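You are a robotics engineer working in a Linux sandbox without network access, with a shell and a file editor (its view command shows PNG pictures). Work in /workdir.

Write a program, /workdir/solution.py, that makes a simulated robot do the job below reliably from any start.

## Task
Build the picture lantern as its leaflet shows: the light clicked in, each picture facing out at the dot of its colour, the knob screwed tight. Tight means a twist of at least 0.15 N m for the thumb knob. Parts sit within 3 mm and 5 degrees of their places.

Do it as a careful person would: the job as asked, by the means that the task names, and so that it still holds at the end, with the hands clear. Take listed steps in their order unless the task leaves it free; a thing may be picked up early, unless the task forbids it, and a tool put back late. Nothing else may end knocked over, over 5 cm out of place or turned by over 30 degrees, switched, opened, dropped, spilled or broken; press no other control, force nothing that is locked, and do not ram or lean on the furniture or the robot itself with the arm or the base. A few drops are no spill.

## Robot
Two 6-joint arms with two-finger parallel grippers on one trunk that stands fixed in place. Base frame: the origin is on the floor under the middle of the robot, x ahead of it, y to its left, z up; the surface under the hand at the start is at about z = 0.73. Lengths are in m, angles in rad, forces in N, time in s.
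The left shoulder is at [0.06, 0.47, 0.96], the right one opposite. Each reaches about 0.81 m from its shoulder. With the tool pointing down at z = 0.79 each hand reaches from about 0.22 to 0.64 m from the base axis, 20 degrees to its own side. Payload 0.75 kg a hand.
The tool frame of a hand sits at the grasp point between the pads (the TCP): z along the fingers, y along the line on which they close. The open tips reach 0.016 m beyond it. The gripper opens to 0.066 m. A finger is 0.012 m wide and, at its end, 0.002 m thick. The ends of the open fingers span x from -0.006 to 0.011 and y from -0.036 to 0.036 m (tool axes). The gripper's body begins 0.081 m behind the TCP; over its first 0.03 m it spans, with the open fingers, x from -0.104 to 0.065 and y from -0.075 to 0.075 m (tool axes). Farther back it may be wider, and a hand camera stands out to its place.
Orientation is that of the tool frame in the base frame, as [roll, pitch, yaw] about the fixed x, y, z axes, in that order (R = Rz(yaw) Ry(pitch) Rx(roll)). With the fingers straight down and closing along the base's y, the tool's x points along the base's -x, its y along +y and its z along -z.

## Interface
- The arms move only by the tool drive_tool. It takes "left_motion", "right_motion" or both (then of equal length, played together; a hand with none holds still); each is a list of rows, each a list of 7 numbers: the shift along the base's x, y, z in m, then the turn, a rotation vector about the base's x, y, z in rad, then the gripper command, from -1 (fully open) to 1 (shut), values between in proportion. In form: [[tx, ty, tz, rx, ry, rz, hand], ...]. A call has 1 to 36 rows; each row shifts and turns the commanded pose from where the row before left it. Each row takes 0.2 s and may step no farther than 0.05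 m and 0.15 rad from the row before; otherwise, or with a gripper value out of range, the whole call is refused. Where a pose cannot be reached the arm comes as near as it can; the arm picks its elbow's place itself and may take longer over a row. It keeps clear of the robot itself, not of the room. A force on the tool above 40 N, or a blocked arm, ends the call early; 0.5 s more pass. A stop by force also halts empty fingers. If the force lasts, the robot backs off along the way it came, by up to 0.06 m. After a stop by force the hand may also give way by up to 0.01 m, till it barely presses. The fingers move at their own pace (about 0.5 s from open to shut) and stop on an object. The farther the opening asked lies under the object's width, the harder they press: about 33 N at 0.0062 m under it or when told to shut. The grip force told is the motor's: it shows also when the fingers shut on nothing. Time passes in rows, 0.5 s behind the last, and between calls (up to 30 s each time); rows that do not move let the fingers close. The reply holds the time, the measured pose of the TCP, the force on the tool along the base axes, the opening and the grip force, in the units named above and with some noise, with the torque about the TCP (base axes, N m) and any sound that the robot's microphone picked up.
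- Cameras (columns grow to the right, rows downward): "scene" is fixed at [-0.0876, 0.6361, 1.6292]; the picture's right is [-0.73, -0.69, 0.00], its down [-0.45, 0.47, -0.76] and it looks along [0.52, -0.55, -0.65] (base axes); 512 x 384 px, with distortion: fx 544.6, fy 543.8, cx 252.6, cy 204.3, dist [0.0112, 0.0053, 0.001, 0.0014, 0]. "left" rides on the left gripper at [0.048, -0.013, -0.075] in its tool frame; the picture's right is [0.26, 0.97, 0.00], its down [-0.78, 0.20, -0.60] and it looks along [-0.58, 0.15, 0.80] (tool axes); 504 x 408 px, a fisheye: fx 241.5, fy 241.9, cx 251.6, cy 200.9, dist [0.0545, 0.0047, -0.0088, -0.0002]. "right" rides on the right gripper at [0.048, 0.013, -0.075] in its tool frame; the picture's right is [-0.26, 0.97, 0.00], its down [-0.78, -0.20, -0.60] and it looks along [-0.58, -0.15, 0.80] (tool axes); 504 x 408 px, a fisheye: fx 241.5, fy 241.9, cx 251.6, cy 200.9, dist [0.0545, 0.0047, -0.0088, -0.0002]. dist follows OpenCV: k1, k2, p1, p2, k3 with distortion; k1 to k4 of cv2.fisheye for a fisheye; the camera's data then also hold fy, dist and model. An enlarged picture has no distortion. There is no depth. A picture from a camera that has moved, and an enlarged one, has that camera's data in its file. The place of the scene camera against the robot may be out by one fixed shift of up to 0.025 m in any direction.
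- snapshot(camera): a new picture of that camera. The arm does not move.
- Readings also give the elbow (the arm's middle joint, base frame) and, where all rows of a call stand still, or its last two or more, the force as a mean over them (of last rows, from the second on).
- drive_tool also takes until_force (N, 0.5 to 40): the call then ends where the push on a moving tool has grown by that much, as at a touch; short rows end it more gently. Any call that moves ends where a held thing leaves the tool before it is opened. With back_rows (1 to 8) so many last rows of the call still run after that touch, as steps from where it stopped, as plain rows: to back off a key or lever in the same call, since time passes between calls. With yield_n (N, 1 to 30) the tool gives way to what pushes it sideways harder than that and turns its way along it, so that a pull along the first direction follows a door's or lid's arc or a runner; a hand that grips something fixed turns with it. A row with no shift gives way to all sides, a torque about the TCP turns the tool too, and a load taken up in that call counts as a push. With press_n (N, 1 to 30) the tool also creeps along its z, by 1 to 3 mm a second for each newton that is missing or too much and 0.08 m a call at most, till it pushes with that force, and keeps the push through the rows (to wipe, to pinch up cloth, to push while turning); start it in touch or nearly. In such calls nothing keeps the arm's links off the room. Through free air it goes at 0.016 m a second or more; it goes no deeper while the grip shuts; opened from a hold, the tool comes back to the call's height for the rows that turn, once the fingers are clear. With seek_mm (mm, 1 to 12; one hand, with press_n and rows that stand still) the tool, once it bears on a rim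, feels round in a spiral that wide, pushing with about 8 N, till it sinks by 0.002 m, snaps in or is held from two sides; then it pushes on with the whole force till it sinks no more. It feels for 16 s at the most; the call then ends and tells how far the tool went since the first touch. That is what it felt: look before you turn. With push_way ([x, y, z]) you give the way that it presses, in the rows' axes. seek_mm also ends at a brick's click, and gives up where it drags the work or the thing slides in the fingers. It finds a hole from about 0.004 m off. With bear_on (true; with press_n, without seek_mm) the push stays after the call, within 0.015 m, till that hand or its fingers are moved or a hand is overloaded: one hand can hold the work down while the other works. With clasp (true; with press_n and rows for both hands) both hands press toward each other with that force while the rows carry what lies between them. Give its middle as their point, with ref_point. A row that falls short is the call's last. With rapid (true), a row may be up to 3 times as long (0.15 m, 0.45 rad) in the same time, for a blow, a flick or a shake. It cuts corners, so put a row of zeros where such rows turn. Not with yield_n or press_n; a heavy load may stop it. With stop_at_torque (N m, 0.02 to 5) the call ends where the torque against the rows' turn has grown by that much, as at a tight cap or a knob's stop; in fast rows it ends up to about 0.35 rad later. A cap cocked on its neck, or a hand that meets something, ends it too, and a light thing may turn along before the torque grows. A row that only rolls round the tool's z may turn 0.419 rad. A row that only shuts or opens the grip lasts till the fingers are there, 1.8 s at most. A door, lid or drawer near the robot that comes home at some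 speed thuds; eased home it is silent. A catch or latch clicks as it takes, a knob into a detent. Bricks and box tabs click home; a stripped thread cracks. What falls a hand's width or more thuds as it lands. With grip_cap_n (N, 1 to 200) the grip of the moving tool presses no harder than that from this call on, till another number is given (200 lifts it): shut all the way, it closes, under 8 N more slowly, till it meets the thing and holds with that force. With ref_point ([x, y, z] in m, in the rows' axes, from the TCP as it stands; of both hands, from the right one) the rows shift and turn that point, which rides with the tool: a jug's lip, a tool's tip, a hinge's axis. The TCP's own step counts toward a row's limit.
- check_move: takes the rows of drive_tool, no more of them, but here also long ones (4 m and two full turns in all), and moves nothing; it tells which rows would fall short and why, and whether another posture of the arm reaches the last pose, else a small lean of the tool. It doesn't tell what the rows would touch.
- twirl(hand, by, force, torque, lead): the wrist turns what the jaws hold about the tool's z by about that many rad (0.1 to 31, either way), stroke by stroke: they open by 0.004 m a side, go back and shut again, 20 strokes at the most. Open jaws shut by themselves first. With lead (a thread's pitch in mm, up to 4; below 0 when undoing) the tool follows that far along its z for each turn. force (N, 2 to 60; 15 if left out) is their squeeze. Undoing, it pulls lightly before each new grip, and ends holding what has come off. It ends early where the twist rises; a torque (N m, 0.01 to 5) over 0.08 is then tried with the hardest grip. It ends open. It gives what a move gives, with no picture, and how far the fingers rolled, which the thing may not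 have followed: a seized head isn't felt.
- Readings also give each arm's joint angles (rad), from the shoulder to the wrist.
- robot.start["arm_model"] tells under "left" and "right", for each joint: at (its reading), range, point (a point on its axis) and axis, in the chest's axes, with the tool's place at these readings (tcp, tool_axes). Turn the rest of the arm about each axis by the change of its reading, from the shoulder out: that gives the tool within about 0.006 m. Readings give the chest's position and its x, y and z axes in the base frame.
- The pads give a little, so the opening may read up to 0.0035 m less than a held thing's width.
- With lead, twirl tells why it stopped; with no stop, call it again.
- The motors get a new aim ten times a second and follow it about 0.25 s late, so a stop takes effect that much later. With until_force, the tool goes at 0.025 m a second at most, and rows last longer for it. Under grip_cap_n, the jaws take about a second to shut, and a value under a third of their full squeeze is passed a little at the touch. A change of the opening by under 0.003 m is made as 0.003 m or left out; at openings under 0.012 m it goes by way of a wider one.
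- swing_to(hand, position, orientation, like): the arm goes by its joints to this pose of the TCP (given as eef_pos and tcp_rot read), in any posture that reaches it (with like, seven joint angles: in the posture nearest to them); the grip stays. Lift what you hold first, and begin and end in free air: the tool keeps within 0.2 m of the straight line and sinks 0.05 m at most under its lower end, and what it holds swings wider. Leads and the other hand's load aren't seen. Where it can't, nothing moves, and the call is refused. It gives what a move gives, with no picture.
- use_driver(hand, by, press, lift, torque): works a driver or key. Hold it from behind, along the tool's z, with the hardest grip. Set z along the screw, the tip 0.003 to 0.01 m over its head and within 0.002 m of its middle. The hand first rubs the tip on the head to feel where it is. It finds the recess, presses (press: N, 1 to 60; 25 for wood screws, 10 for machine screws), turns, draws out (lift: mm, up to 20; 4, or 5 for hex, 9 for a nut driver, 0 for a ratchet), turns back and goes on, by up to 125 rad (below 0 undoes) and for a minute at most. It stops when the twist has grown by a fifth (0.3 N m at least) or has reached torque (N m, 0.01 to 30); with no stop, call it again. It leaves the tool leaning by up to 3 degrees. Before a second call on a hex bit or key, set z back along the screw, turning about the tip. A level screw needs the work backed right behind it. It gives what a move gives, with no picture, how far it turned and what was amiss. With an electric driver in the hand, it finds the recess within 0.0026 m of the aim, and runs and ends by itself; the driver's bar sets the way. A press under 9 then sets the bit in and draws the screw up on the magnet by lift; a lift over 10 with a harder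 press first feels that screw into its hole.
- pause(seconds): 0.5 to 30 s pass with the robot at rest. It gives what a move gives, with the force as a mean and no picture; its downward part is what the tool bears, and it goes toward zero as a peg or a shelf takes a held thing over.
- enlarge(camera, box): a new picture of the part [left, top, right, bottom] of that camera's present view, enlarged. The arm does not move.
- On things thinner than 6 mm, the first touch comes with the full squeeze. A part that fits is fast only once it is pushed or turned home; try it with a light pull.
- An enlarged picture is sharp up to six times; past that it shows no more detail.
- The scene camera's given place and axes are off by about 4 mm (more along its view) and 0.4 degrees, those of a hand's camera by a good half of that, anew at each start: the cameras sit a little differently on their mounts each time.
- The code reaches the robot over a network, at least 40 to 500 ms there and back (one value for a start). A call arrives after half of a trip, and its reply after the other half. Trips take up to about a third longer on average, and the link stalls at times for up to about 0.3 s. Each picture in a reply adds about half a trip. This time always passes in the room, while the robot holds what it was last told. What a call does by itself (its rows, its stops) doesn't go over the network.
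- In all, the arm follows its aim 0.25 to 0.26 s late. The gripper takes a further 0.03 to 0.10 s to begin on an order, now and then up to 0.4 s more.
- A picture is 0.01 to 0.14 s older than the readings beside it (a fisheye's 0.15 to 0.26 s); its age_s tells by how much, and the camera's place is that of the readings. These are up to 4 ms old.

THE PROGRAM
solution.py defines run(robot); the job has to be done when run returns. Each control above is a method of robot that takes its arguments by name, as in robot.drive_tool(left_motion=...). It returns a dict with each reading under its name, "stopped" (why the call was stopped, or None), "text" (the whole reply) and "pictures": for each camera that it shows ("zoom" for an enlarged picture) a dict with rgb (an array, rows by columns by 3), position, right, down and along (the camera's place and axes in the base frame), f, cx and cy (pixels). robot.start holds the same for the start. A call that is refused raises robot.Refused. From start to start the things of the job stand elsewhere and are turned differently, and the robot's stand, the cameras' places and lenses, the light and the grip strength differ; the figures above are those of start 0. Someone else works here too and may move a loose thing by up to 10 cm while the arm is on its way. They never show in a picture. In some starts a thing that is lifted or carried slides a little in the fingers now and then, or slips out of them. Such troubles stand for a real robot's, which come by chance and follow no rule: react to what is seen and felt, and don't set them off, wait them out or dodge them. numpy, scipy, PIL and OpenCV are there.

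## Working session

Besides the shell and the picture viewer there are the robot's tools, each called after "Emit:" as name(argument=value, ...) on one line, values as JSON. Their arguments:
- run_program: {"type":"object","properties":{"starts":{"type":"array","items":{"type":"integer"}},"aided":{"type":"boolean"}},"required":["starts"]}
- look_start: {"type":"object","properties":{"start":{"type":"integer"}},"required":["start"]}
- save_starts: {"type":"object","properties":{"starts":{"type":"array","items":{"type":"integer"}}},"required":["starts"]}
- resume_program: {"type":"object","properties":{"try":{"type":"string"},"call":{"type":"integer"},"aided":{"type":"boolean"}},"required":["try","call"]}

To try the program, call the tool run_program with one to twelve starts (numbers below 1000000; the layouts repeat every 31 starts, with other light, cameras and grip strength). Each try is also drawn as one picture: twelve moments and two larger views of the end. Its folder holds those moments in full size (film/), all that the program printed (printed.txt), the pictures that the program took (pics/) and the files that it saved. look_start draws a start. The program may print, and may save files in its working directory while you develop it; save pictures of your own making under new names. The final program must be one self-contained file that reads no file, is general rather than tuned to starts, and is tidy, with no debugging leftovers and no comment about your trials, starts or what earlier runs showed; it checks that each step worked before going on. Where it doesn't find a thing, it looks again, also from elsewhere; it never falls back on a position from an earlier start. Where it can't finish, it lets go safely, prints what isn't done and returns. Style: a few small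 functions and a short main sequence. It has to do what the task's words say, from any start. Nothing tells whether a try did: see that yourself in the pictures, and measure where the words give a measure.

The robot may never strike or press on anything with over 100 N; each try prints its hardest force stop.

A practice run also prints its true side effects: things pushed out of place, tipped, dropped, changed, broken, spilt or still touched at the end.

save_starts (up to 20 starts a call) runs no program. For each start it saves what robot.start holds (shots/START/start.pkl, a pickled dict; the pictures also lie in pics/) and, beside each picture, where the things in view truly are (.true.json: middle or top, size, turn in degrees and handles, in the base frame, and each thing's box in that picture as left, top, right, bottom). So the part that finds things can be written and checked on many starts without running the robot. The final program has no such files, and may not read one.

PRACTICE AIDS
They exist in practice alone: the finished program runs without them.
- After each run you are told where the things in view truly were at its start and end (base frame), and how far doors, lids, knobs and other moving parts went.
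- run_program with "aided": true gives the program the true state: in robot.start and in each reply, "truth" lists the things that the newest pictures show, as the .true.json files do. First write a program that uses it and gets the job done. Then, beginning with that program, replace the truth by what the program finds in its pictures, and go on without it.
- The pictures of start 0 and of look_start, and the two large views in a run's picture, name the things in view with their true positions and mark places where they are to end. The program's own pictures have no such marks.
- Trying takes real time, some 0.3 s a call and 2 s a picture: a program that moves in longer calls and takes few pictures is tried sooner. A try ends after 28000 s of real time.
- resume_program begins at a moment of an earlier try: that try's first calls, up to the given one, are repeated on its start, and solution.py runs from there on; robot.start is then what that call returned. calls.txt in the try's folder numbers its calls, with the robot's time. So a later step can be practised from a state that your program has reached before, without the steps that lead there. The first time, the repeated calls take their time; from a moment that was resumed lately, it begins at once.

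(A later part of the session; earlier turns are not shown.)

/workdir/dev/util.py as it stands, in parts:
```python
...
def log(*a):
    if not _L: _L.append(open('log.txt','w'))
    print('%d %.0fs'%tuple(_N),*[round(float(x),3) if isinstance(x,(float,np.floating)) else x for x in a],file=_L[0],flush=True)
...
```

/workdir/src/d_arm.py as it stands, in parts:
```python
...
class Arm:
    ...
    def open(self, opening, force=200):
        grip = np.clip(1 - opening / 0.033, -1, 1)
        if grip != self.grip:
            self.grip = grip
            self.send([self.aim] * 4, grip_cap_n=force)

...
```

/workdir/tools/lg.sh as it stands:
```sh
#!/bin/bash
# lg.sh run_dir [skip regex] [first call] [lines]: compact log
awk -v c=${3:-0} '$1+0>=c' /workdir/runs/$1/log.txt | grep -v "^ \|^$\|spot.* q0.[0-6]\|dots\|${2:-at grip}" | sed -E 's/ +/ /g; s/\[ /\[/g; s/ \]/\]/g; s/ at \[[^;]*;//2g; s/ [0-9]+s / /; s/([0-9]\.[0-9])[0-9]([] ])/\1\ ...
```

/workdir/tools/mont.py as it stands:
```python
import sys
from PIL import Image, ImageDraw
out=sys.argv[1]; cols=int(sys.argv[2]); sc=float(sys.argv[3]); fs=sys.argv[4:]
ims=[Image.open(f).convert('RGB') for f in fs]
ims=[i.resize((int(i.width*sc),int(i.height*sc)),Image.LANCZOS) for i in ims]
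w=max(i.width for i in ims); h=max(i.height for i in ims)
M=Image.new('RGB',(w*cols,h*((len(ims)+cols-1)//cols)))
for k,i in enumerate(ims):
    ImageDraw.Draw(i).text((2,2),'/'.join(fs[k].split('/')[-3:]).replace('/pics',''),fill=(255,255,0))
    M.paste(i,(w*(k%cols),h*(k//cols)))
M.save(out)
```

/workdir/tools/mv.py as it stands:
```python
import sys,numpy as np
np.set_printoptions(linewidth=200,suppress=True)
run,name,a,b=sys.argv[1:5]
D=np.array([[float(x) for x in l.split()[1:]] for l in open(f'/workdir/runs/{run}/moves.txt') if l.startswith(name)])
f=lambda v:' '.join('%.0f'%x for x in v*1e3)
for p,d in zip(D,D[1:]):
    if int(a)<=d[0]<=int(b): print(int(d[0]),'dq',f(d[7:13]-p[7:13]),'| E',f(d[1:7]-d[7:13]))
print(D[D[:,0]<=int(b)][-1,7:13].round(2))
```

```bash
cd /workdir && d=runs/038_start13/o; python3 tools/mont.py tmp/m.png 2 0.8 $d/0520_obs*.png $d/0541_obs*.png $d/0546_obs*.png $(ls $d/056[0-9]_insp*panel*.png $d/0570_insp*.png 2>/dev/null | head -1); grep "^5[2-7][0-9] .*\(observe\|inspect\)" runs/038_start13/log.txt | sed -E 's/ +/ /g' | cut -c1-250; python3 tools/mv.py 038_start13 left 531 544 | cut -c1-120
```

```text
520 845s observe [519, 520] panel q0.90 at [292.7 -19.2 806.8] tilt 1.5 yaw -86.6; base q0.94 at [289.6 28.2 731.4] tilt 0.9 yaw 4.1; post q0.73 at [332.2 77.1 747.1] tilt 0.9 yaw -85.9; post q0.80 at [240.5 70.5 747.1] tilt 0.9 yaw -85.9; post q0.80
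541 869s observe [540, 541] panel q0.74 at [296.9 -25.5 756.8] tilt 2.7 yaw -86.1; base q0.88 at [290. 27.9 731.4] tilt 1.0 yaw 3.2; post q0.01 at [333.2 76.2 747.4] tilt 1.0 yaw -86.8; post q0.84 at [241.4 71.1 746.5] tilt 1.0 yaw -86.8; post q0.23 
546 876s observe [545, 546] panel q0.53 at [290.3 -5.1 773.3] tilt 1.5 yaw -86.0; base q0.75 at [289.7 28.1 730.4] tilt 0.2 yaw 2.9; post q0.22 at [333.3 76.3 745.6] tilt 0.2 yaw -87.1; post q0.68 at [241.4 71.7 745.2] tilt 0.2 yaw -87.1; post q0.35 
548 876s observe [547, 548] panel q0.65 at [290.4 -5.7 773.3] tilt 0.6 yaw -86.3; base q0.80 at [289.1 28.1 729.7] tilt 0.0 yaw 3.1; post q0.00 at [332.6 76.5 744.7] tilt 0.0 yaw -86.9; post q0.72 at [240.7 71.6 744.7] tilt 0.0 yaw -86.9; post q0.33 
558 902s inspect [555, 558] kit q0.96 at [512.3 327.4 727.3] tilt 0.2 yaw -6.5;
564 917s inspect [561, 564] base q0.96 at [289.8 29.3 728.3] tilt 0.6 yaw 4.5;
570 929s inspect [567, 570] panel q0.71 at [289.3 -21.4 761.5] tilt 2.1 yaw -84.6;
531 dq -1 3 8 1 -12 -1 | E -2 -10 7 2 -8 -1
532 dq 0 2 3 -1 -7 0 | E -2 -5 9 4 -13 -2
533 dq -3 4 -0 5 -5 0 | E 1 -3 14 1 -19 -4
534 dq -1 -1 2 0 -7 -1 | E 2 5 16 3 -20 -7
535 dq -2 0 2 4 -6 -1 | E 4 12 18 3 -21 -11
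536 dq -1 1 0 2 -3 -4 | E 5 18 21 5 -22 -13
537 dq -3 2 -2 7 0 -8 | E 8 24 26 2 -25 -11
538 dq -2 1 1 4 -2 -4 | E 10 31 28 2 -25 -11
539 dq -1 1 0 2 -3 -1 | E 11 38 30 5 -25 -14
542 dq 7 54 11 -2 -15 -1 | E 5 -16 18 6 -10 -13
543 dq 1 5 3 -2 2 -3 | E 11 -12 3 0 2 -2
544 dq 1 -20 -39 -1 99 -0 | E 7 -48 7 0 -7 -1
[-1.13  0.84  1.09  0.    1.26 -1.25]
```

View /workdir/tmp/m.png

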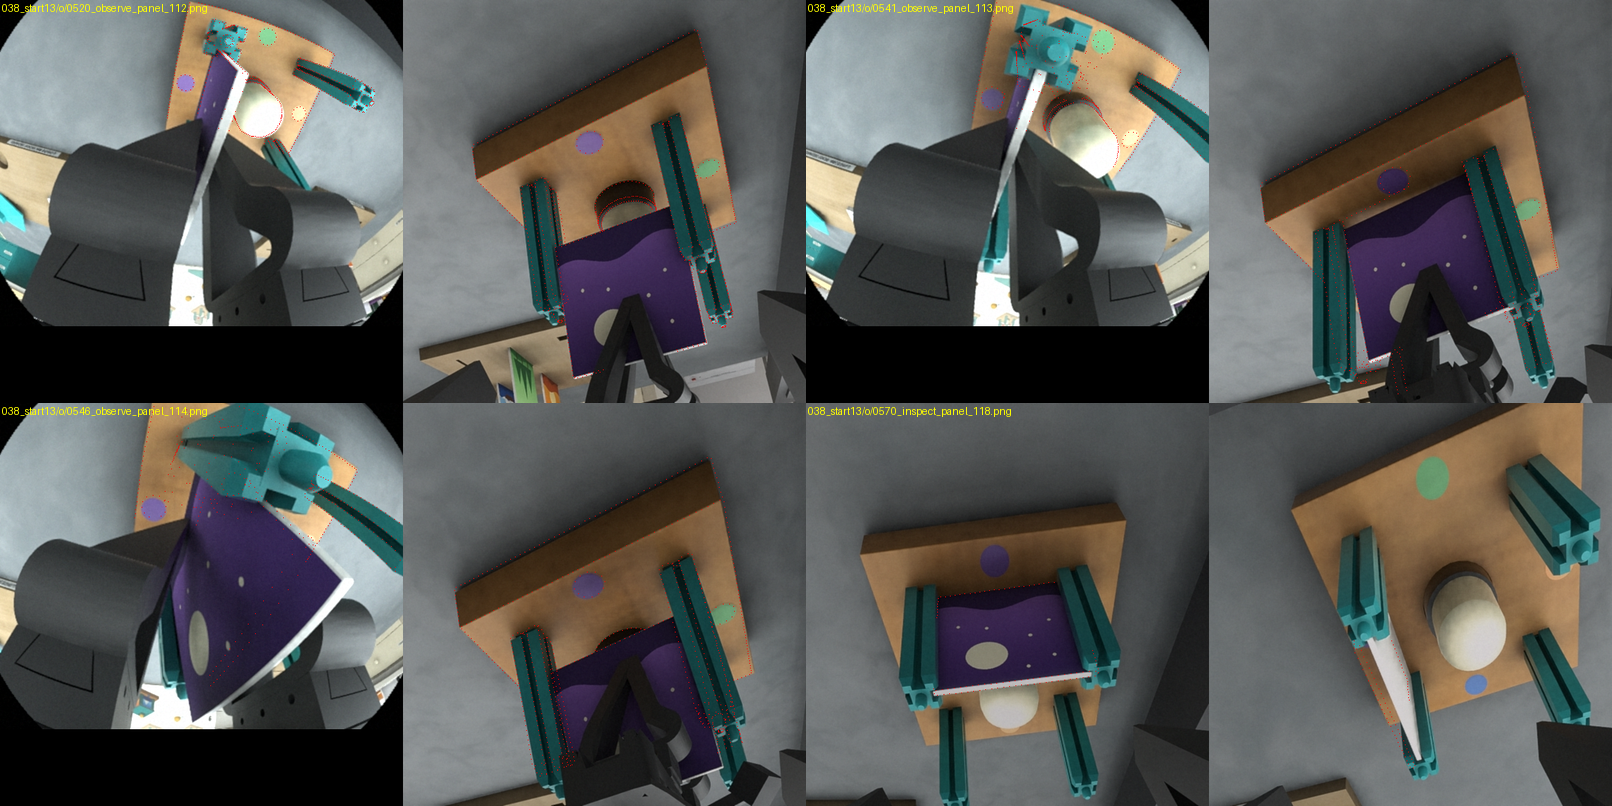

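```bash
cd /workdir && f(){ awk -v a=$2 -v b=$3 '$1+0>=a && $1+0<=b' runs/$1/log.txt | grep "enter\|grooves\|seated\|released\|RETRY\|plan\|STOP" | sed -E 's/ +/ /g; s/ [0-9]+s / /; s/\[ /[/; s/([0-9]\.[0-9])[0-9]+/\1/g' | awk '/enter/{printf "%s(%s,%s) ",$3,substr($4,2),$5; next}{print ""; print}' | grep -v '^$' | cut -c1-420; }; f 038_start13 619 640; f 038_start13 700 732; echo; f 038_start4 660 730; echo; f 038_start15 690 712
```

```text
619 grooves [0.9 -0.6 51.2 0.3 -0.6 51.3]
-43.5(0.0,-0.3) -48.0(0.2,-0.3) -54.4(0.5,-0.3) -58.5(0.3,-0.0) -63.7(0.3,-0.1) -68.9(0.4,0.3) -74.0(0.0,0.3) -79.0(0.0,0.1) -83.9(-0.0,0.5) 
631 seated? [0.7 0.2 0.6 1.0 0.3 -2.2]
636 released [-1.4 -8.7 3.7 -63.3 -10.7 -32.7]
638 released [-0.3 -7.4 2.2 -57.5 10.5 -14.6]
638 RETRY Failure("the panel doesn't sit right") 
702 grooves [1.1 0.2 82.8 0.7 0.6 74.9]
-14.2(-0.8,-0.6) -15.5(-4.3,2.) -19.6(-1.4,1.4) -24.8(-0.4,-0.4) -29.2(-0.9,0.3) -34.7(-0.0,0.7) 
711 grooves [1.3 0.2 49.9 0.5 0.2 50.3]
-46.4(0.3,0.2) -48.4(-0.5,0.7) -53.0(0.2,0.4) -58.0(0.1,0.4) -64.5(1.2,-1.5) -68.3(-0.0,0.2) -73.5(-0.6,0.3) -79.6(0.4,0.0) -84.8(-0.2,0.3) 
723 seated? [-0.2 0.7 0.9 -0.3 5.2 -1.9]
728 released [0.4 -5.6 1.5 -55.5 -5.4 -6.0]
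730 released [0.5 -6.9 1.8 -55.3 -6.8 -4.8]
730 RETRY Failure("the panel doesn't sit right") 

-7.9(0.8,-1.7) -7.9(-0.6,-0.5) -8.1(0.0,0.0) 
665 grooves [0.0 0.0 83.2 0.5 0.3 76.6]
-27.2(-2.5,-0.0) -31.2(-0.9,0.1) 
670 grooves [3.8 0.8 55.4 1.8 0.9 55.1]
672 seated? [2.4 0.7 54.9 2.9 -13.2 -33.1]
15.1(-1.2,1.7) 13.6(0.3,0.5) 11.0(-1.3,-0.0) 11.1(-0.8,0.2) 7.0(0.8,-0.2) 5.2(0.2,-0.3) 3.9(-0.8,0.9) 3.8(0.5,-0.2) 1.5(0.4,2.8) -0.3(0.0,3.0) -1.6(0.5,0.8) -3.3(0.2,0.9) -5.3(-0.0,0.7) -7.9(-0.3,-0.2) -8.0(0.0,-0.1) 
696 grooves [-0.7 -0.1 81.6 0.2 0.0 76.0]
-24.4(-1.5,-2.8) -28.6(-0.6,-2.2) -31.9(2.4,0.6) 
702 grooves [2.9 -0.2 55.1 0.5 -0.2 54.8]
-40.6(0.2,-1.6) -43.4(-0.0,-0.2) -48.6(0.3,-0.3) -53.0(0.4,-0.0) -58.8(-0.5,-0.4) -63.3(-0.1,-0.4) -67.2(0.6,0.0) -72.7(0.2,-0.8) -77.7(0.1,-1.0) -81.1(1.1,-1.5) -82.6(1.0,-1.7) -84.3(2.0,-1.6) -85.1(3.0,-1.6) -85.6(3.1,-1.5) -86.4(3.6,-1.4) -86.9(4.8,-1.1) -87.3(5.1,-1.4) -87.8(5.0,-1.2) -88.0(4.9,-0.2) -88.1(4.3,0.0) 
724 seated? [2.4 1.1 2.1 36.4 20.6 0.3]
729 RETRY Failure('lost sight of the panel') 

-40.9(-0.8,1.6) -45.3(-0.8,0.8) -52.8(-0.6,-0.8) -55.5(-1.0,-0.3) -59.9(-0.5,0.1) -64.5(-0.5,0.1) -68.3(-0.5,0.1) -74.1(-0.6,0.7) -78.3(-0.6,0.6) -79.7(-0.5,0.9) -80.9(-1.,0.7) -82.0(-1.0,0.9) -82.6(-1.1,1.2) -83.6(-1.7,1.2) -84.6(-2.1,2.3) -85.2(-2.0,2.1) -86.4(-2.5,4.6) 
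707 STOPPED stopped in row 2 (left hand): the force on the tool passed its limit at 40 N (the readings are from after the stop); the commanded pose is now the measured one
707 RETRY Failure('stopped in row 2 (left hand): the force on the tool passed its limit at 40 N (the readings are from after the stop); the commanded pose is now the measured one') 
```

```bash
cd /workdir && bash tools/lg.sh 038_start15 "enter" 684 14 | cut -c1-150; awk '$1=="left" && $2>=686 && $2<=707{printf "%s F(%.0f %.0f %.0f) w%.1f | ",$2,$15,$16,$17,$21*1000}' runs/038_start15/moves.txt; echo; python3 tools/mv.py 038_start15 left 692 707 | cut -c1-80
```

```text
688 obs panel q0.8 at [248.7 25.2 811.5] tilt 1.1 yaw -170.9; base q0.9 post q0.8 post q0.4 post q0.8 post q0.8 panel q0.9 panel q0.8 mis [-0.8 3.4 -1
688 grooves [-0.9 0.7 55.8 -0.1 0.7 56.2]
707 STOPPED stopped in row 2 (left hand): the force on the tool passed its limit at 40 N (the readings are from after the stop); the commanded pose is
707 RETRY Failure('stopped in row 2 (left hand): the force on the tool passed its limit at 40 N (the readings are from after the stop); the commanded 
711 refit [711] base q0.9 at [298.1 30.4 729.9] tilt 0.5 yaw 8.7; [4.2 -0.5 0.4 28.8 0.6 2.2]
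713 refit [713] panel q0.7 at [246. 23.8 866.2] tilt 0.2 yaw -172.9; [-3.2 4.9 -2.4 12.8 1.6 -18.3]
715 obs panel q0.9 at [245.9 24.8 866.6] tilt 2.3 yaw -172.7; base q0.9 post q0.8 post q0.6 post q0.8 post q0.8 panel q0.9 panel q0.8 mis [-4.3 0.9 0.
718 obs panel q0.9 at [249.9 23.5 862.2] tilt 5.0 yaw -170.2; base q0.8 post q0.8 post q0.7 post q0.8 post q0.8 panel q0.9 panel q0.9 mis [-5.0 1.2 0.
718 align [-1.2 -0.6 0.7 -3.1 0.2 15.8] change [0.1 -0.1 0.9 -4.4 -0.8 4.7]
735 obs panel q0.8 at [249. 26.8 836.8] tilt 5.4 yaw -171.0; base q0.9 post q0.8 post q0.3 post q0.8 post q0.8 panel q0.9 panel q0.7 mis [-6.9 0.7 -1.
735 grooves [-0.9 -3.3 84.3 -0.6 -2.9 76.3]
743 obs panel q0.8 at [248.9 25. 811.4] tilt 1.0 yaw -170.8; base q0.9 post q0.6 post q0.3 post q0.8 post q0.8 panel q0.9 panel q0.5 mis [-7.8 0.8 -1.
743 grooves [-0.9 -1.1 53.8 -0.3 -1.1 54.6]
757 obs panel q0.8 at [247.1 28.9 758.2] tilt 5.9 yaw -172.6; base q0.9 post q0.9 post q0.7 post q0.8 post q0.8 panel q0.8 panel q0.8 mis [-6.7 0.6 -0
686 F(0 -0 2) w2.0 | 689 F(1 -0 2) w2.0 | 690 F(1 -1 3) w2.0 | 691 F(2 -2 2) w2.0 | 692 F(-1 2 0) w2.0 | 693 F(1 -1 2) w2.0 | 694 F(1 -1 3) w2.0 | 695 F(1 -2 3) w2.0 | 696 F(2 -3 3) w2.0 | 697 F(1 -2 2) w2.0 | 698 F(-0 -1 5) w2.0 | 699 F(1 -1 8) w2.0 | 700 F(0 1 13) w2.0 | 701 F(-1 5 18) w2.0 | 702 F(-1 5 22) w2.0 | 703 F(-1 4 27) w2.0 | 704 F(-3 7 30) w2.0 | 705 F(-4 12 33) w2.0 | 706 F(-2 8 35) w2.0 | 707 F(-1 0 5) w2.0 | 
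692 dq -0 11 9 1 -13 3 | E -1 -18 8 -1 5 -8
693 dq 0 6 0 -0 -6 1 | E -1 -17 14 -3 -4 -8
694 dq 1 3 12 -4 -21 0 | E -2 -12 8 -1 3 -8
695 dq -0 6 6 -0 -13 -0 | E -2 -11 8 -2 4 -6
696 dq 0 3 9 -1 -16 2 | E -3 -7 4 -2 8 -5
697 dq -0 10 3 -0 -15 -0 | E -2 -9 6 -3 11 -2
698 dq 0 6 5 -1 -12 5 | E -3 -7 5 -3 12 -4
699 dq -0 3 -0 0 -3 -1 | E -2 -2 10 -4 4 -3
700 dq 1 2 1 -0 -3 2 | E -3 4 13 -4 -3 -5
701 dq 2 1 3 -5 -6 4 | E -5 12 14 -1 -7 -8
702 dq 0 0 2 -1 -4 1 | E -6 20 15 -2 -12 -8
703 dq 2 0 4 -1 -6 2 | E -7 29 15 -3 -15 -9
704 dq 1 0 4 -1 -10 2 | E -8 37 14 -5 -13 -9
705 dq 3 1 1 -8 -1 9 | E -11 45 16 -0 -17 -15
706 dq 1 2 1 -2 -12 -0 | E -12 52 18 -1 -11 -14
707 dq 1 -2 1 -3 -6 -0 | E -13 63 19 -1 -5 -12
[-1.17  0.58  1.51 -0.01  0.95  0.34]
```

```bash
cd /workdir && cat > tools/glides.py <<'E'
import sys,re,glob
for run in sys.argv[1:]:
    F={int(l.split()[1]):(l.split()[0][0],float(l.split()[16])) for l in open(run+'/moves.txt')}
    seq=[];panel=False
    for l in open(run+'/log.txt'):
        w=l.replace('[',' ').replace(']',' ').split()
        if len(w)<3: continue
        if w[2]=='plan': panel=w[3]=='panel'
        if not panel: continue
        if w[2]=='grooves': seq=[]
        if w[2]=='enter': seq.append((float(w[3])+90,F.get(int(w[0]),'??')))
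        if w[2]=='seated?' and seq:
            print(run[9:],seq[0][1][0],'F0 %.0f:'%sorted(f[1] for _,f in seq[:6] if f!='??')[len(seq[:6])//2],' '.join('%.0f/%.0f'%(h,f[1]) for h,f in seq if h<17 and f!='??')[:70],'=> F %.0f seen %.0f %.0f %.1f'%(F[int(w[0])-2][1],*map(float,w[3:6]))); seq=[]
E
python3 tools/glides.py runs/037_start8 runs/037_start17 runs/038_start{1,2,4,13,14,15}
```

```text
start8 l F0 2: 12/2 7/2 2/2 2/12 2/16 2/23 2/30 => F 30 seen -3 8 0.8
start8 l F0 2: 13/1 7/2 2/1 => F 6 seen 0 -0 0.7
start8 l F0 2: 15/2 9/2 5/2 => F 4 seen 0 1 1.1
start8 l F0 0: 16/1 11/2 5/3 => F 3 seen -0 0 -0.3
start17 l F0 2: 15/2 10/2 5/2 => F 4 seen 0 1 0.5
start17 l F0 2: 15/1 11/1 5/1 => F 2 seen -1 0 -0.5
start17 l F0 0: 14/2 9/2 3/1 => F 5 seen 0 2 0.5
start17 l F0 2: 17/1 12/2 7/1 => F 2 seen 0 0 0.6
start1 l F0 2: 12/2 7/1 3/1 => F 6 seen -1 -1 0.1
start1 l F0 0: 14/1 11/2 6/1 => F 2 seen -0 1 0.8
start1 l F0 1: 13/2 7/2 3/1 => F 7 seen -1 0 0.1
start1 l F0 0: 13/2 7/2 3/2 => F 7 seen -0 -0 -0.3
start2 l F0 -0: 16/1 10/1 8/2 2/2 => F 7 seen 0 -1 0.7
start2 l F0 2: 13/2 7/2 2/1 => F 8 seen 0 0 0.7
start2 l F0 1: 16/2 11/2 7/2 2/2 => F 9 seen -0 -1 0.6
start2 l F0 2: 13/2 7/2 2/2 => F 10 seen -2 -0 0.6
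start4 l F0 0: 13/2 8/0 3/1 => F 8 seen -1 2 0.7
start4 l F0 1: 16/1 11/2 6/1 => F 2 seen 0 -1 1.6
start4 l F0 1: 12/3 9/4 7/7 6/11 5/16 4/19 4/20 3/27 3/27 2/31 2/32 2/34 => F 34 seen 2 1 2.1
start4 r F0 0: 16/2 10/1 6/2 4/7 4/12 4/15 3/19 4/23 => F 23 seen -3 2 5.6
start4 r F0 0: 12/2 6/2 4/6 3/12 3/16 3/18 3/23 => F 23 seen -1 1 4.0
start4 l F0 2: 16/2 11/2 7/2 => F 2 seen -1 -0 1.4
start13 l F0 0: 12/4 9/4 7/6 5/11 5/14 4/19 3/22 3/22 2/25 => F 29 seen 7 4 0.1
start13 r F0 2: 16/2 11/1 6/2 => F 1 seen 1 0 0.6
start13 r F0 2: 16/2 10/2 5/2 => F 2 seen -0 1 1.0
start13 r F0 1: 16/2 10/1 6/1 => F 1 seen 1 1 0.8
start13 l F0 2: 12/2 8/2 2/2 => F 7 seen 0 0 0.1
start13 l F0 -0: 13/1 11/1 6/2 => F 1 seen 0 -1 0.8
start13 l F0 2: 13/2 9/2 4/2 => F 6 seen 0 1 0.2
start14 l F0 0: 12/3 7/2 3/2 => F 7 seen 0 1 -0.1
start14 l F0 -1: 15/2 10/2 4/1 => F 4 seen -0 -0 0.2
start14 l F0 2: 17/1 12/2 7/2 2/2 => F 6 seen 1 -1 -0.3
start14 l F0 1: 17/1 12/1 7/2 2/1 => F 7 seen -0 -0 0.5
start15 l F0 2: 17/2 11/1 6/2 => F 2 seen -0 -0 1.7
start15 l F0 1: 13/1 10/2 6/1 => F 5 seen -1 0 0.3
start15 l F0 2: 12/1 7/2 3/2 => F 8 seen 0 -5 0.1
start15 l F0 -0: 16/1 11/2 7/2 2/1 => F 6 seen 1 -0 0.7
```

```bash
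cd /workdir && cat > tmp/a.py <<'E'
import glob,collections,numpy as np
for run in sorted(glob.glob('runs/03[78]*')):
    F={int(l.split()[1]):float(l.split()[16]) for l in open(run+'/moves.txt')}
    free=[];mx=collections.defaultdict(float);kind=None;inseat=False
    for l in open(run+'/log.txt'):
        w=l.replace('[',' ').replace(']',' ').split()
        if len(w)<4: continue
        if w[2]=='plan': kind=w[3]
        if w[2]=='align': first=int(w[0])
        if w[2]=='enter' and int(w[0]) in F:
            if float(w[3])>4: free.append(F[int(w[0])])
            elif float(w[3])>-12: mx[kind]=max(mx[kind],F[int(w[0])])
        if w[2] in('sink','rubbed') and int(w[0]) in F: mx[kind+'S']=max(mx[kind+'S'],F[int(w[0])])
    if free: print(run[5:],np.percentile(free,[0,50,95,100]).round(),{k:round(v) for k,v in mx.items()})
E
python3 tmp/a.py; d=runs/038_start13/o; python3 tools/mont.py tmp/m.png 2 0.7 $d/0631_obs*.png $d/0636_obs*.png $d/0723_obs*.png $d/0728_obs*.png
```

```text
037_start15 [0. 1. 1. 1.] {'light': 7, 'globe': 2, 'globeS': 5}
037_start17 [-2.  1.  2.  3.] {'light': 10, 'globe': 2, 'globeS': 6, 'post': 4, 'postS': 10, 'panel': 2, 'plate': 2, 'plateS': 3, 'roof': 2, 'roofS': 4, 'knob': 11}
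037_start4 [1. 1. 2. 2.] {'light': 6, 'globe': 2, 'globeS': 6}
037_start8 [-3.  0.  2.  2.] {'light': 7, 'globe': 9, 'globeS': 13, 'post': 2, 'postS': 13, 'panel': 3, 'plate': 11, 'plateS': 30, 'roof': 10, 'roofS': 22, 'knob': 9}
038_start1 [-2.  0.  2.  2.] {'light': 7, 'globe': 2, 'post': 12, 'postS': 20, 'panel': 3, 'plate': 2, 'roof': 3, 'roofS': 5, 'knob': 12}
038_start13 [-2.  1.  2.  3.] {'light': 8, 'globe': 3, 'globeS': 6, 'post': 2, 'postS': 6, 'panel': 2, 'plateS': 2, 'roof': 2, 'roofS': 6, 'knob': 7}
038_start14 [-2.  1.  2.  2.] {'light': 8, 'globe': 2, 'globeS': 6, 'post': 6, 'postS': 6, 'panel': 6, 'plate': 2, 'plateS': 4, 'roof': 2, 'roofS': 4}
038_start15 [-1.  1.  2.  3.] {'light': 6, 'globe': 2, 'globeS': 8, 'post': 8, 'postS': 9, 'panel': 3, 'plate': 1, 'plateS': 1, 'roof': 10, 'roofS': 13, 'knob': 12}
038_start2 [-3.  1.  2.  2.] {'light': 6, 'globe': 4, 'globeS': 10, 'post': 3, 'postS': 6, 'panel': 2, 'plate': 2, 'plateS': 4, 'roof': 1, 'roofS': 3}
038_start4 [-2.  1.  2.  8.] {'light': 7, 'globe': 1, 'globeS': 9, 'post': 4, 'postS': 9, 'panel': 8, 'plate': 1, 'plateS': 6, 'roof': 0, 'roofS': 9}
038_start5 [0. 2. 2. 2.] {'light': 6, 'globe': 2, 'globeS': 5}
```

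View /workdir/tmp/m.png

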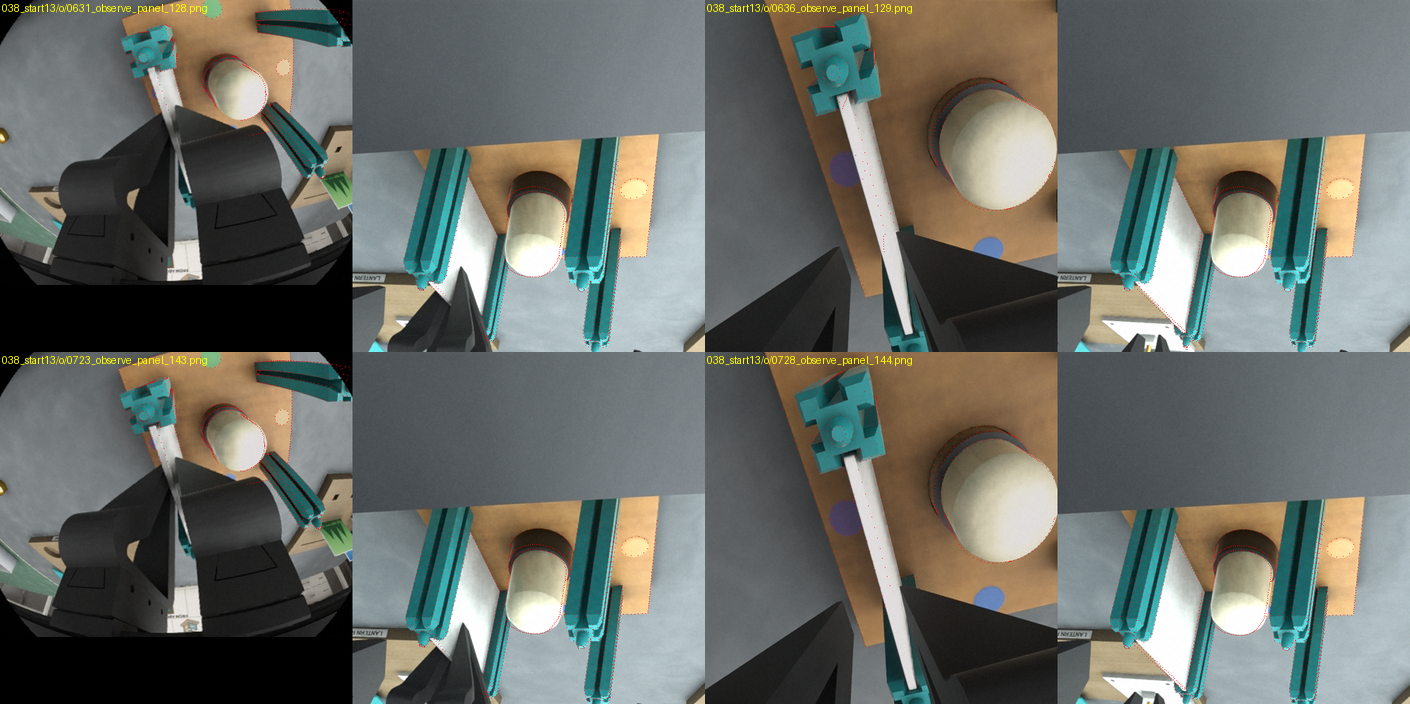

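```bash
cd /workdir && d=runs/038_start1/o; ls $d | grep png | awk -F_ '$1>=340 && $1<=530 && $3=="post"' | grep -v "refit\|observe" | tr '\n' ' '; python3 tools/mont.py tmp/m.png 4 0.62 $d/0346_insp*.png $d/0361_spot*.png  $d/0363_spot*.png $d/0352_spot*.png; grep "^[45][0-9][0-9] .*\(RETRY\|CHECK\|inspect.*post\|plan\)" runs/038_start1/log.txt | sed -n 4,30p | sed -E 's/ +/ /g' | cut -c1-90; grep -c . src/b_shape2.py; sed -n 1,25p src/b_shape2.py
```

```text
0346_inspect_post_79.png 0350_spot_post_80.png 0351_spot_post_81.png 0352_spot_post_82.png 0355_spot_post_83.png 0356_spot_post_84.png 0357_spot_post_85.png 0361_spot_post_86.png 0362_spot_post_87.png 0363_spot_post_88.png 0368_spot_post_89.png 0369_spot_post_90.png 0370_spot_post_91.png 0377_spot_post_92.png 0378_spot_post_93.png 0379_spot_post_94.png 0383_spot_post_95.png 0384_spot_post_96.png 0385_spot_post_97.png 0388_spot_post_98.png 0393_inspect_post_99.png 0451_inspect_post_111.png 0455_spot_post_112.png 0456_spot_post_113.png 0457_spot_post_114.png 0460_spot_post_115.png 0461_spot_post_116.png 0467_inspect_post_117.png 0524_inspect_post_129.png 451 744s inspect [448, 451] post q0.08 at [435.7 336.8 736.6] tilt 1.8 yaw 33.7;
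467 769s inspect [464, 467] post q0.98 at [452.6 374.1 733.2] tilt 0.5 yaw -9.6;
467 769s plan post left 0.037 0.5 0.118
504 818s CHECKPOINT post1 504
504 818s plan post left 0.033 0.367 0.32
508 827s RETRY Failure("the post isn't where it was") 
524 865s inspect [521, 524] post q0.82 at [426. 338.3 723.6] tilt 88.1 yaw 16.6;
524 865s RETRY Failure("can't reach the post") 
538 900s inspect [535, 538] post q0.60 at [423.4 421.4 720.5] tilt 91.2 yaw 50.0;
550 921s inspect [547, 550] post q0.91 at [340.9 75.5 737.6] tilt 0.2 yaw 89.4;
550 921s plan post left 0.066 0.218 0.32
83

def lathe(*profile, crease=25 * DEG, spacing=1.5):
    """A convex turned solid from (radius, height) pairs."""
    return Shape(spacing).solid(*(circle(*ring) for ring in profile), crease=crease)


def base_shape():
    shape = Shape().solid(square(75, 0), square(75, 26)).mark(circle(22.4, 26))
    for socket, dot in zip(square(46, 0), circle(63, 0, sides=4)):
        shape.mark(square(6.3, 26, socket)).mark(circle(8.5, 26, dot, 12))
    return shape


def post_shape():
    shape = Shape().solid(square(6, 0), square(6, 12)).solid(square(5, 12), square(5, 101))
    for corner in square(5.45, 0):
        shape.solid(square(3.55, 12, corner), square(3.55, 96, corner), square(2.05, 101, corner), crease=8 * DEG)
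    return shape.solid(*(circle(r, z, sides=12) for r, z in ((3, 101), (3, 105), (1.6, 108.7))), crease=35 * DEG)


def plate_shape():
    shape = Shape().solid(square(57, 0), square(57, 7)).solid(square(12, 7), square(12, 19), square(10, 22))
    for hole in square(46, 0):
        shape.mark(circle(3.7, 7, hole, 12))
    return shape.add(lathe((3.9, 22), (3.9, 48.8), (3, 50)))
```

View /workdir/tmp/m.png

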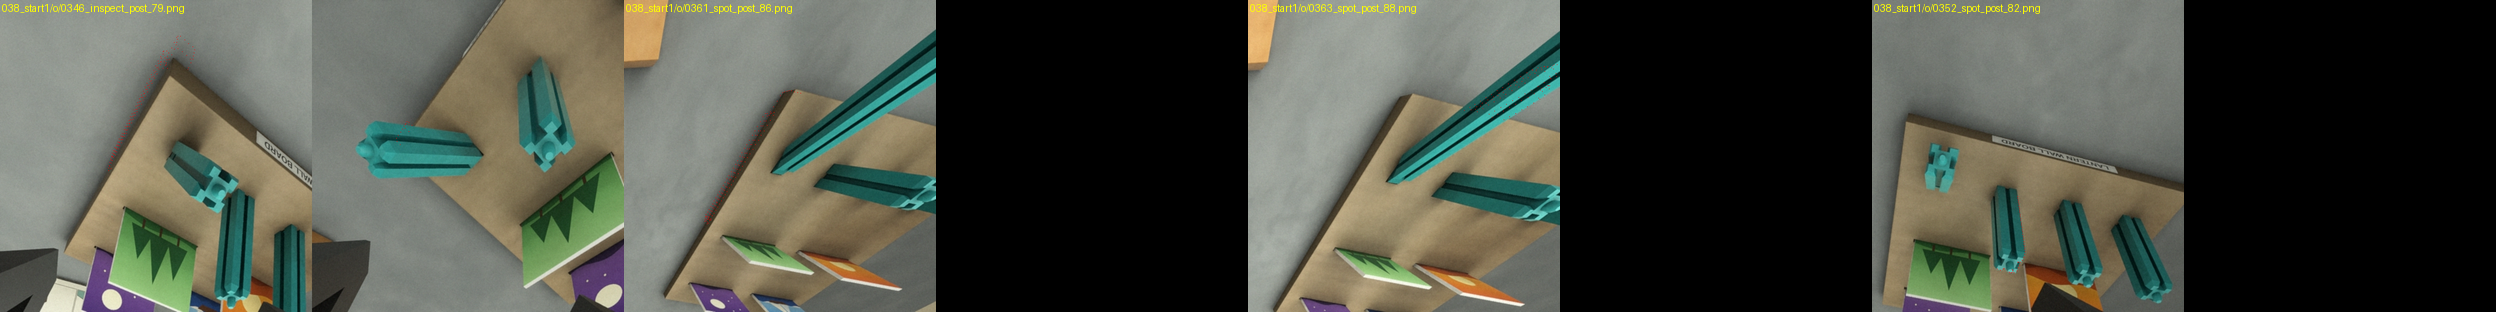

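```bash
cd /workdir && cat > tmp/a.py <<'E'
import glob,re,collections
D=collections.defaultdict(list)
for f in glob.glob('runs/03[5-8]*/log.txt')+glob.glob('runs/019*/log.txt'):
    for l in open(f):
        m=re.match(r'\d+ \d+s spot \[\d+\] (\w+) q([-\d.]+) at .*; ([\d.]+) ([\d.]+) True',l)
        if m and float(m[2])>.72 and float(m[3])>.6 and float(m[4])>.05: D[m[1]].append((int(float(m[2])*100),int(float(m[4])*100)))
for k,v in D.items(): print(k,' '.join('%d/%d'%x for x in sorted(v)[:16]),'| minpaint',sorted(p for _,p in v)[:5])
E
python3 tmp/a.py; cat tools/mock.py | head -90
```

```text
kit 75/19 75/38 76/11 77/23 77/25 81/30 81/30 83/8 83/8 83/14 83/23 83/24 84/10 84/10 84/17 84/22 | minpaint [8, 8, 9, 10, 10]
base 87/81 89/64 89/64 93/84 94/82 94/82 95/82 95/84 96/79 96/80 96/82 96/83 96/84 96/84 96/86 98/73 | minpaint [64, 64, 73, 76, 79]
roof 89/99 89/99 90/99 91/95 91/96 91/98 91/99 92/92 92/95 93/98 93/98 93/99 93/99 94/92 94/94 95/93 | minpaint [92, 92, 92, 93, 93]
plate 78/85 80/81 80/91 83/86 85/78 85/80 87/69 87/75 88/76 88/78 88/84 89/58 89/65 89/75 89/76 90/68 | minpaint [58, 65, 68, 69, 75]
globe 75/75 75/77 75/81 77/100 78/21 80/42 82/75 82/89 83/77 86/56 91/56 91/81 93/64 93/92 93/100 95/64 | minpaint [21, 42, 54, 56, 56]
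light 74/100 77/39 77/100 80/44 80/45 80/50 81/42 82/46 83/17 83/33 83/35 83/52 84/15 84/38 84/39 86/13 | minpaint [13, 15, 17, 33, 33]
knob 73/15 73/43 73/54 75/32 76/50 77/58 79/41 81/10 81/56 92/30 92/71 92/75 93/66 93/68 93/69 93/70 | minpaint [10, 15, 30, 32, 41]
tray 79/80 79/85 84/78 84/88 85/79 85/92 86/94 90/75 91/81 92/82 92/93 93/81 93/82 94/79 96/71 96/78 | minpaint [71, 75, 78, 78, 79]
post 88/79 96/82 | minpaint [79, 82]
"""mock.py start... : runs solution.py on a kinematic stand-in (no physics, no vision) to catch errors and unreachable plans"""
import sys,pickle,json,glob,os,time,numpy as np
NAMES={'lantern base':'base','light globe':'globe','ceiling plate':'plate','lantern roof':'roof','light module':'light','thumb knob':'knob'}
def go(start):
    S={'__name__':'sol'}; exec(compile(open('/workdir/solution.py').read(),'solution.py','exec'),S); globals().update({k:v for k,v in S.items() if not k.startswith('__')})
    os.makedirs(f'/workdir/tmp/mock{start}',exist_ok=True); os.chdir(f'/workdir/tmp/mock{start}')
    st=pickle.load(open(f'/workdir/shots/{start}/start.pkl','rb')); tr={}
    for f in glob.glob(f'/workdir/shots/{start}/pics/*.true.json'):
        for t in json.load(open(f))['things']: tr[t['name']]=t
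    truth={}
    for n,k in NAMES.items():
        t=tr[n]; a=t['tilt']*DEG; T=resting(k,np.array(t['centre']),a,start*1.3,(t['yaw']*DEG if a<1 else 0),t['foot_top_z'][0]); truth[k]=T
    c=np.array(tr['orange picture panel']['centre']); y=(tr['orange picture panel']['yaw']+90)*DEG
    truth['kit']=pose([c[0]+0.06*np.sin(y),c[1]-0.06*np.cos(y),TABLE],rot(y*Z)); truth['rack']=truth['kit']; truth['tray']=pose([truth['kit'][0,3],truth['kit'][1,3]-0.53,TABLE])
    class R:
        Refused=ValueError; start=st; calls=0; pics=0; t=0
        def __init__(s): s.a={n:Arm(s,n) for n in('left','right')}; s.T={n:a.read for n,a in s.a.items()}; s.w={n:.066 for n in s.a}; s.expect=0
        def reply(s):
            d={'stopped':None,'text':'','t':s.t}; s.calls+=1
            for n,a in s.a.items():
                q=a.inverse(s.T[n]); assert a.ease(s.T[n])>-0.12,('limit',n,q)
                d.update({n+'_eef_pos':s.T[n][:3,3],n+'_tcp_rot':Rotation.from_matrix(s.T[n][:3,:3]).as_euler('xyz'),n+'_width':s.w[n],n+'_finger_force':30,n+'_ft_force':[0]*3,n+'_moment':[0,0,0.5*(s.w[n]==s.expect)],
                  n+'_joint angles':np.insert(q*([-1,1,1,-1,1,-1] if n=='left' else 1),2,0)})
            return d
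        def drive_tool(s,**k):
            for n in s.a:
                for r in k.get(n+'_motion',[]):
                    assert np.isfinite(r).all(); s.T[n]=nudged(s.T[n],np.array(r[:6])); s.w[n]=0.033*(1-r[6]) if r[6]<1 else s.expect; s.t+=.2
            s.t+=.7; return s.reply()
        def twirl(s,**k): d=s.reply(); d['text']='tight'; return d
        def pause(s,**k): return s.reply()
        def snapshot(s,camera,**k):
            s.pics+=1; p=dict(st['pictures'][camera]); C=s.T[camera]@s.a[camera].mount; p.update(position=C[:3,3],right=C[:3,0],down=C[:3,1],along=C[:3,2]); return {'pictures':{camera:p,'zoom':p}}
        enlarge=snapshot
    rb=R()
    def fit_(views,things,*a,**k):
        for t in things: t.quality=1
    def locate_(views,thing,guesses,*a,**k):
        t=Thing(thing.kind,guesses[0],shape=thing.shape); t.quality=1; return [t]
    def spot_(self,arm,view,kind):
        t=Thing(kind,truth[kind]); t.quality=1; return t if view.shows(t.corners).mean()>.6 and norm(t.middle-view.pose[:3,3])<.5 else None
    jo=S['jaw_opening']
    def jo_(kind): rb.expect=KINDS[kind].width*MM; return jo(kind)
    S.update(fit=fit_,locate=locate_,quality=lambda *a,**k:1,exposure=lambda *a:1,jaw_opening=jo_,DEAD_BAND=0*DEAD_BAND,STIFFNESS=STIFFNESS*30,calibrate=lambda *a:True,note_picture=lambda arm,v:setattr(v,'n',0),note_fit=lambda *a:None,save=lambda *a:None,MOCK=True,confirm=lambda b,a,t,p,s:(setattr(t,"carrier",b.base),setattr(t,"local",p)),colour_names=lambda sh:('green','orange','purple','blue'))
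    S['Bench'].spot=spot_
    t0=time.time(); print('start',start,end=': '); S['run'](rb); print('   calls',rb.calls,'pics',rb.pics,'t',round(rb.t),'cpu',round(time.time()-t0))
for a in sys.argv[1:]: go(int(a))
```

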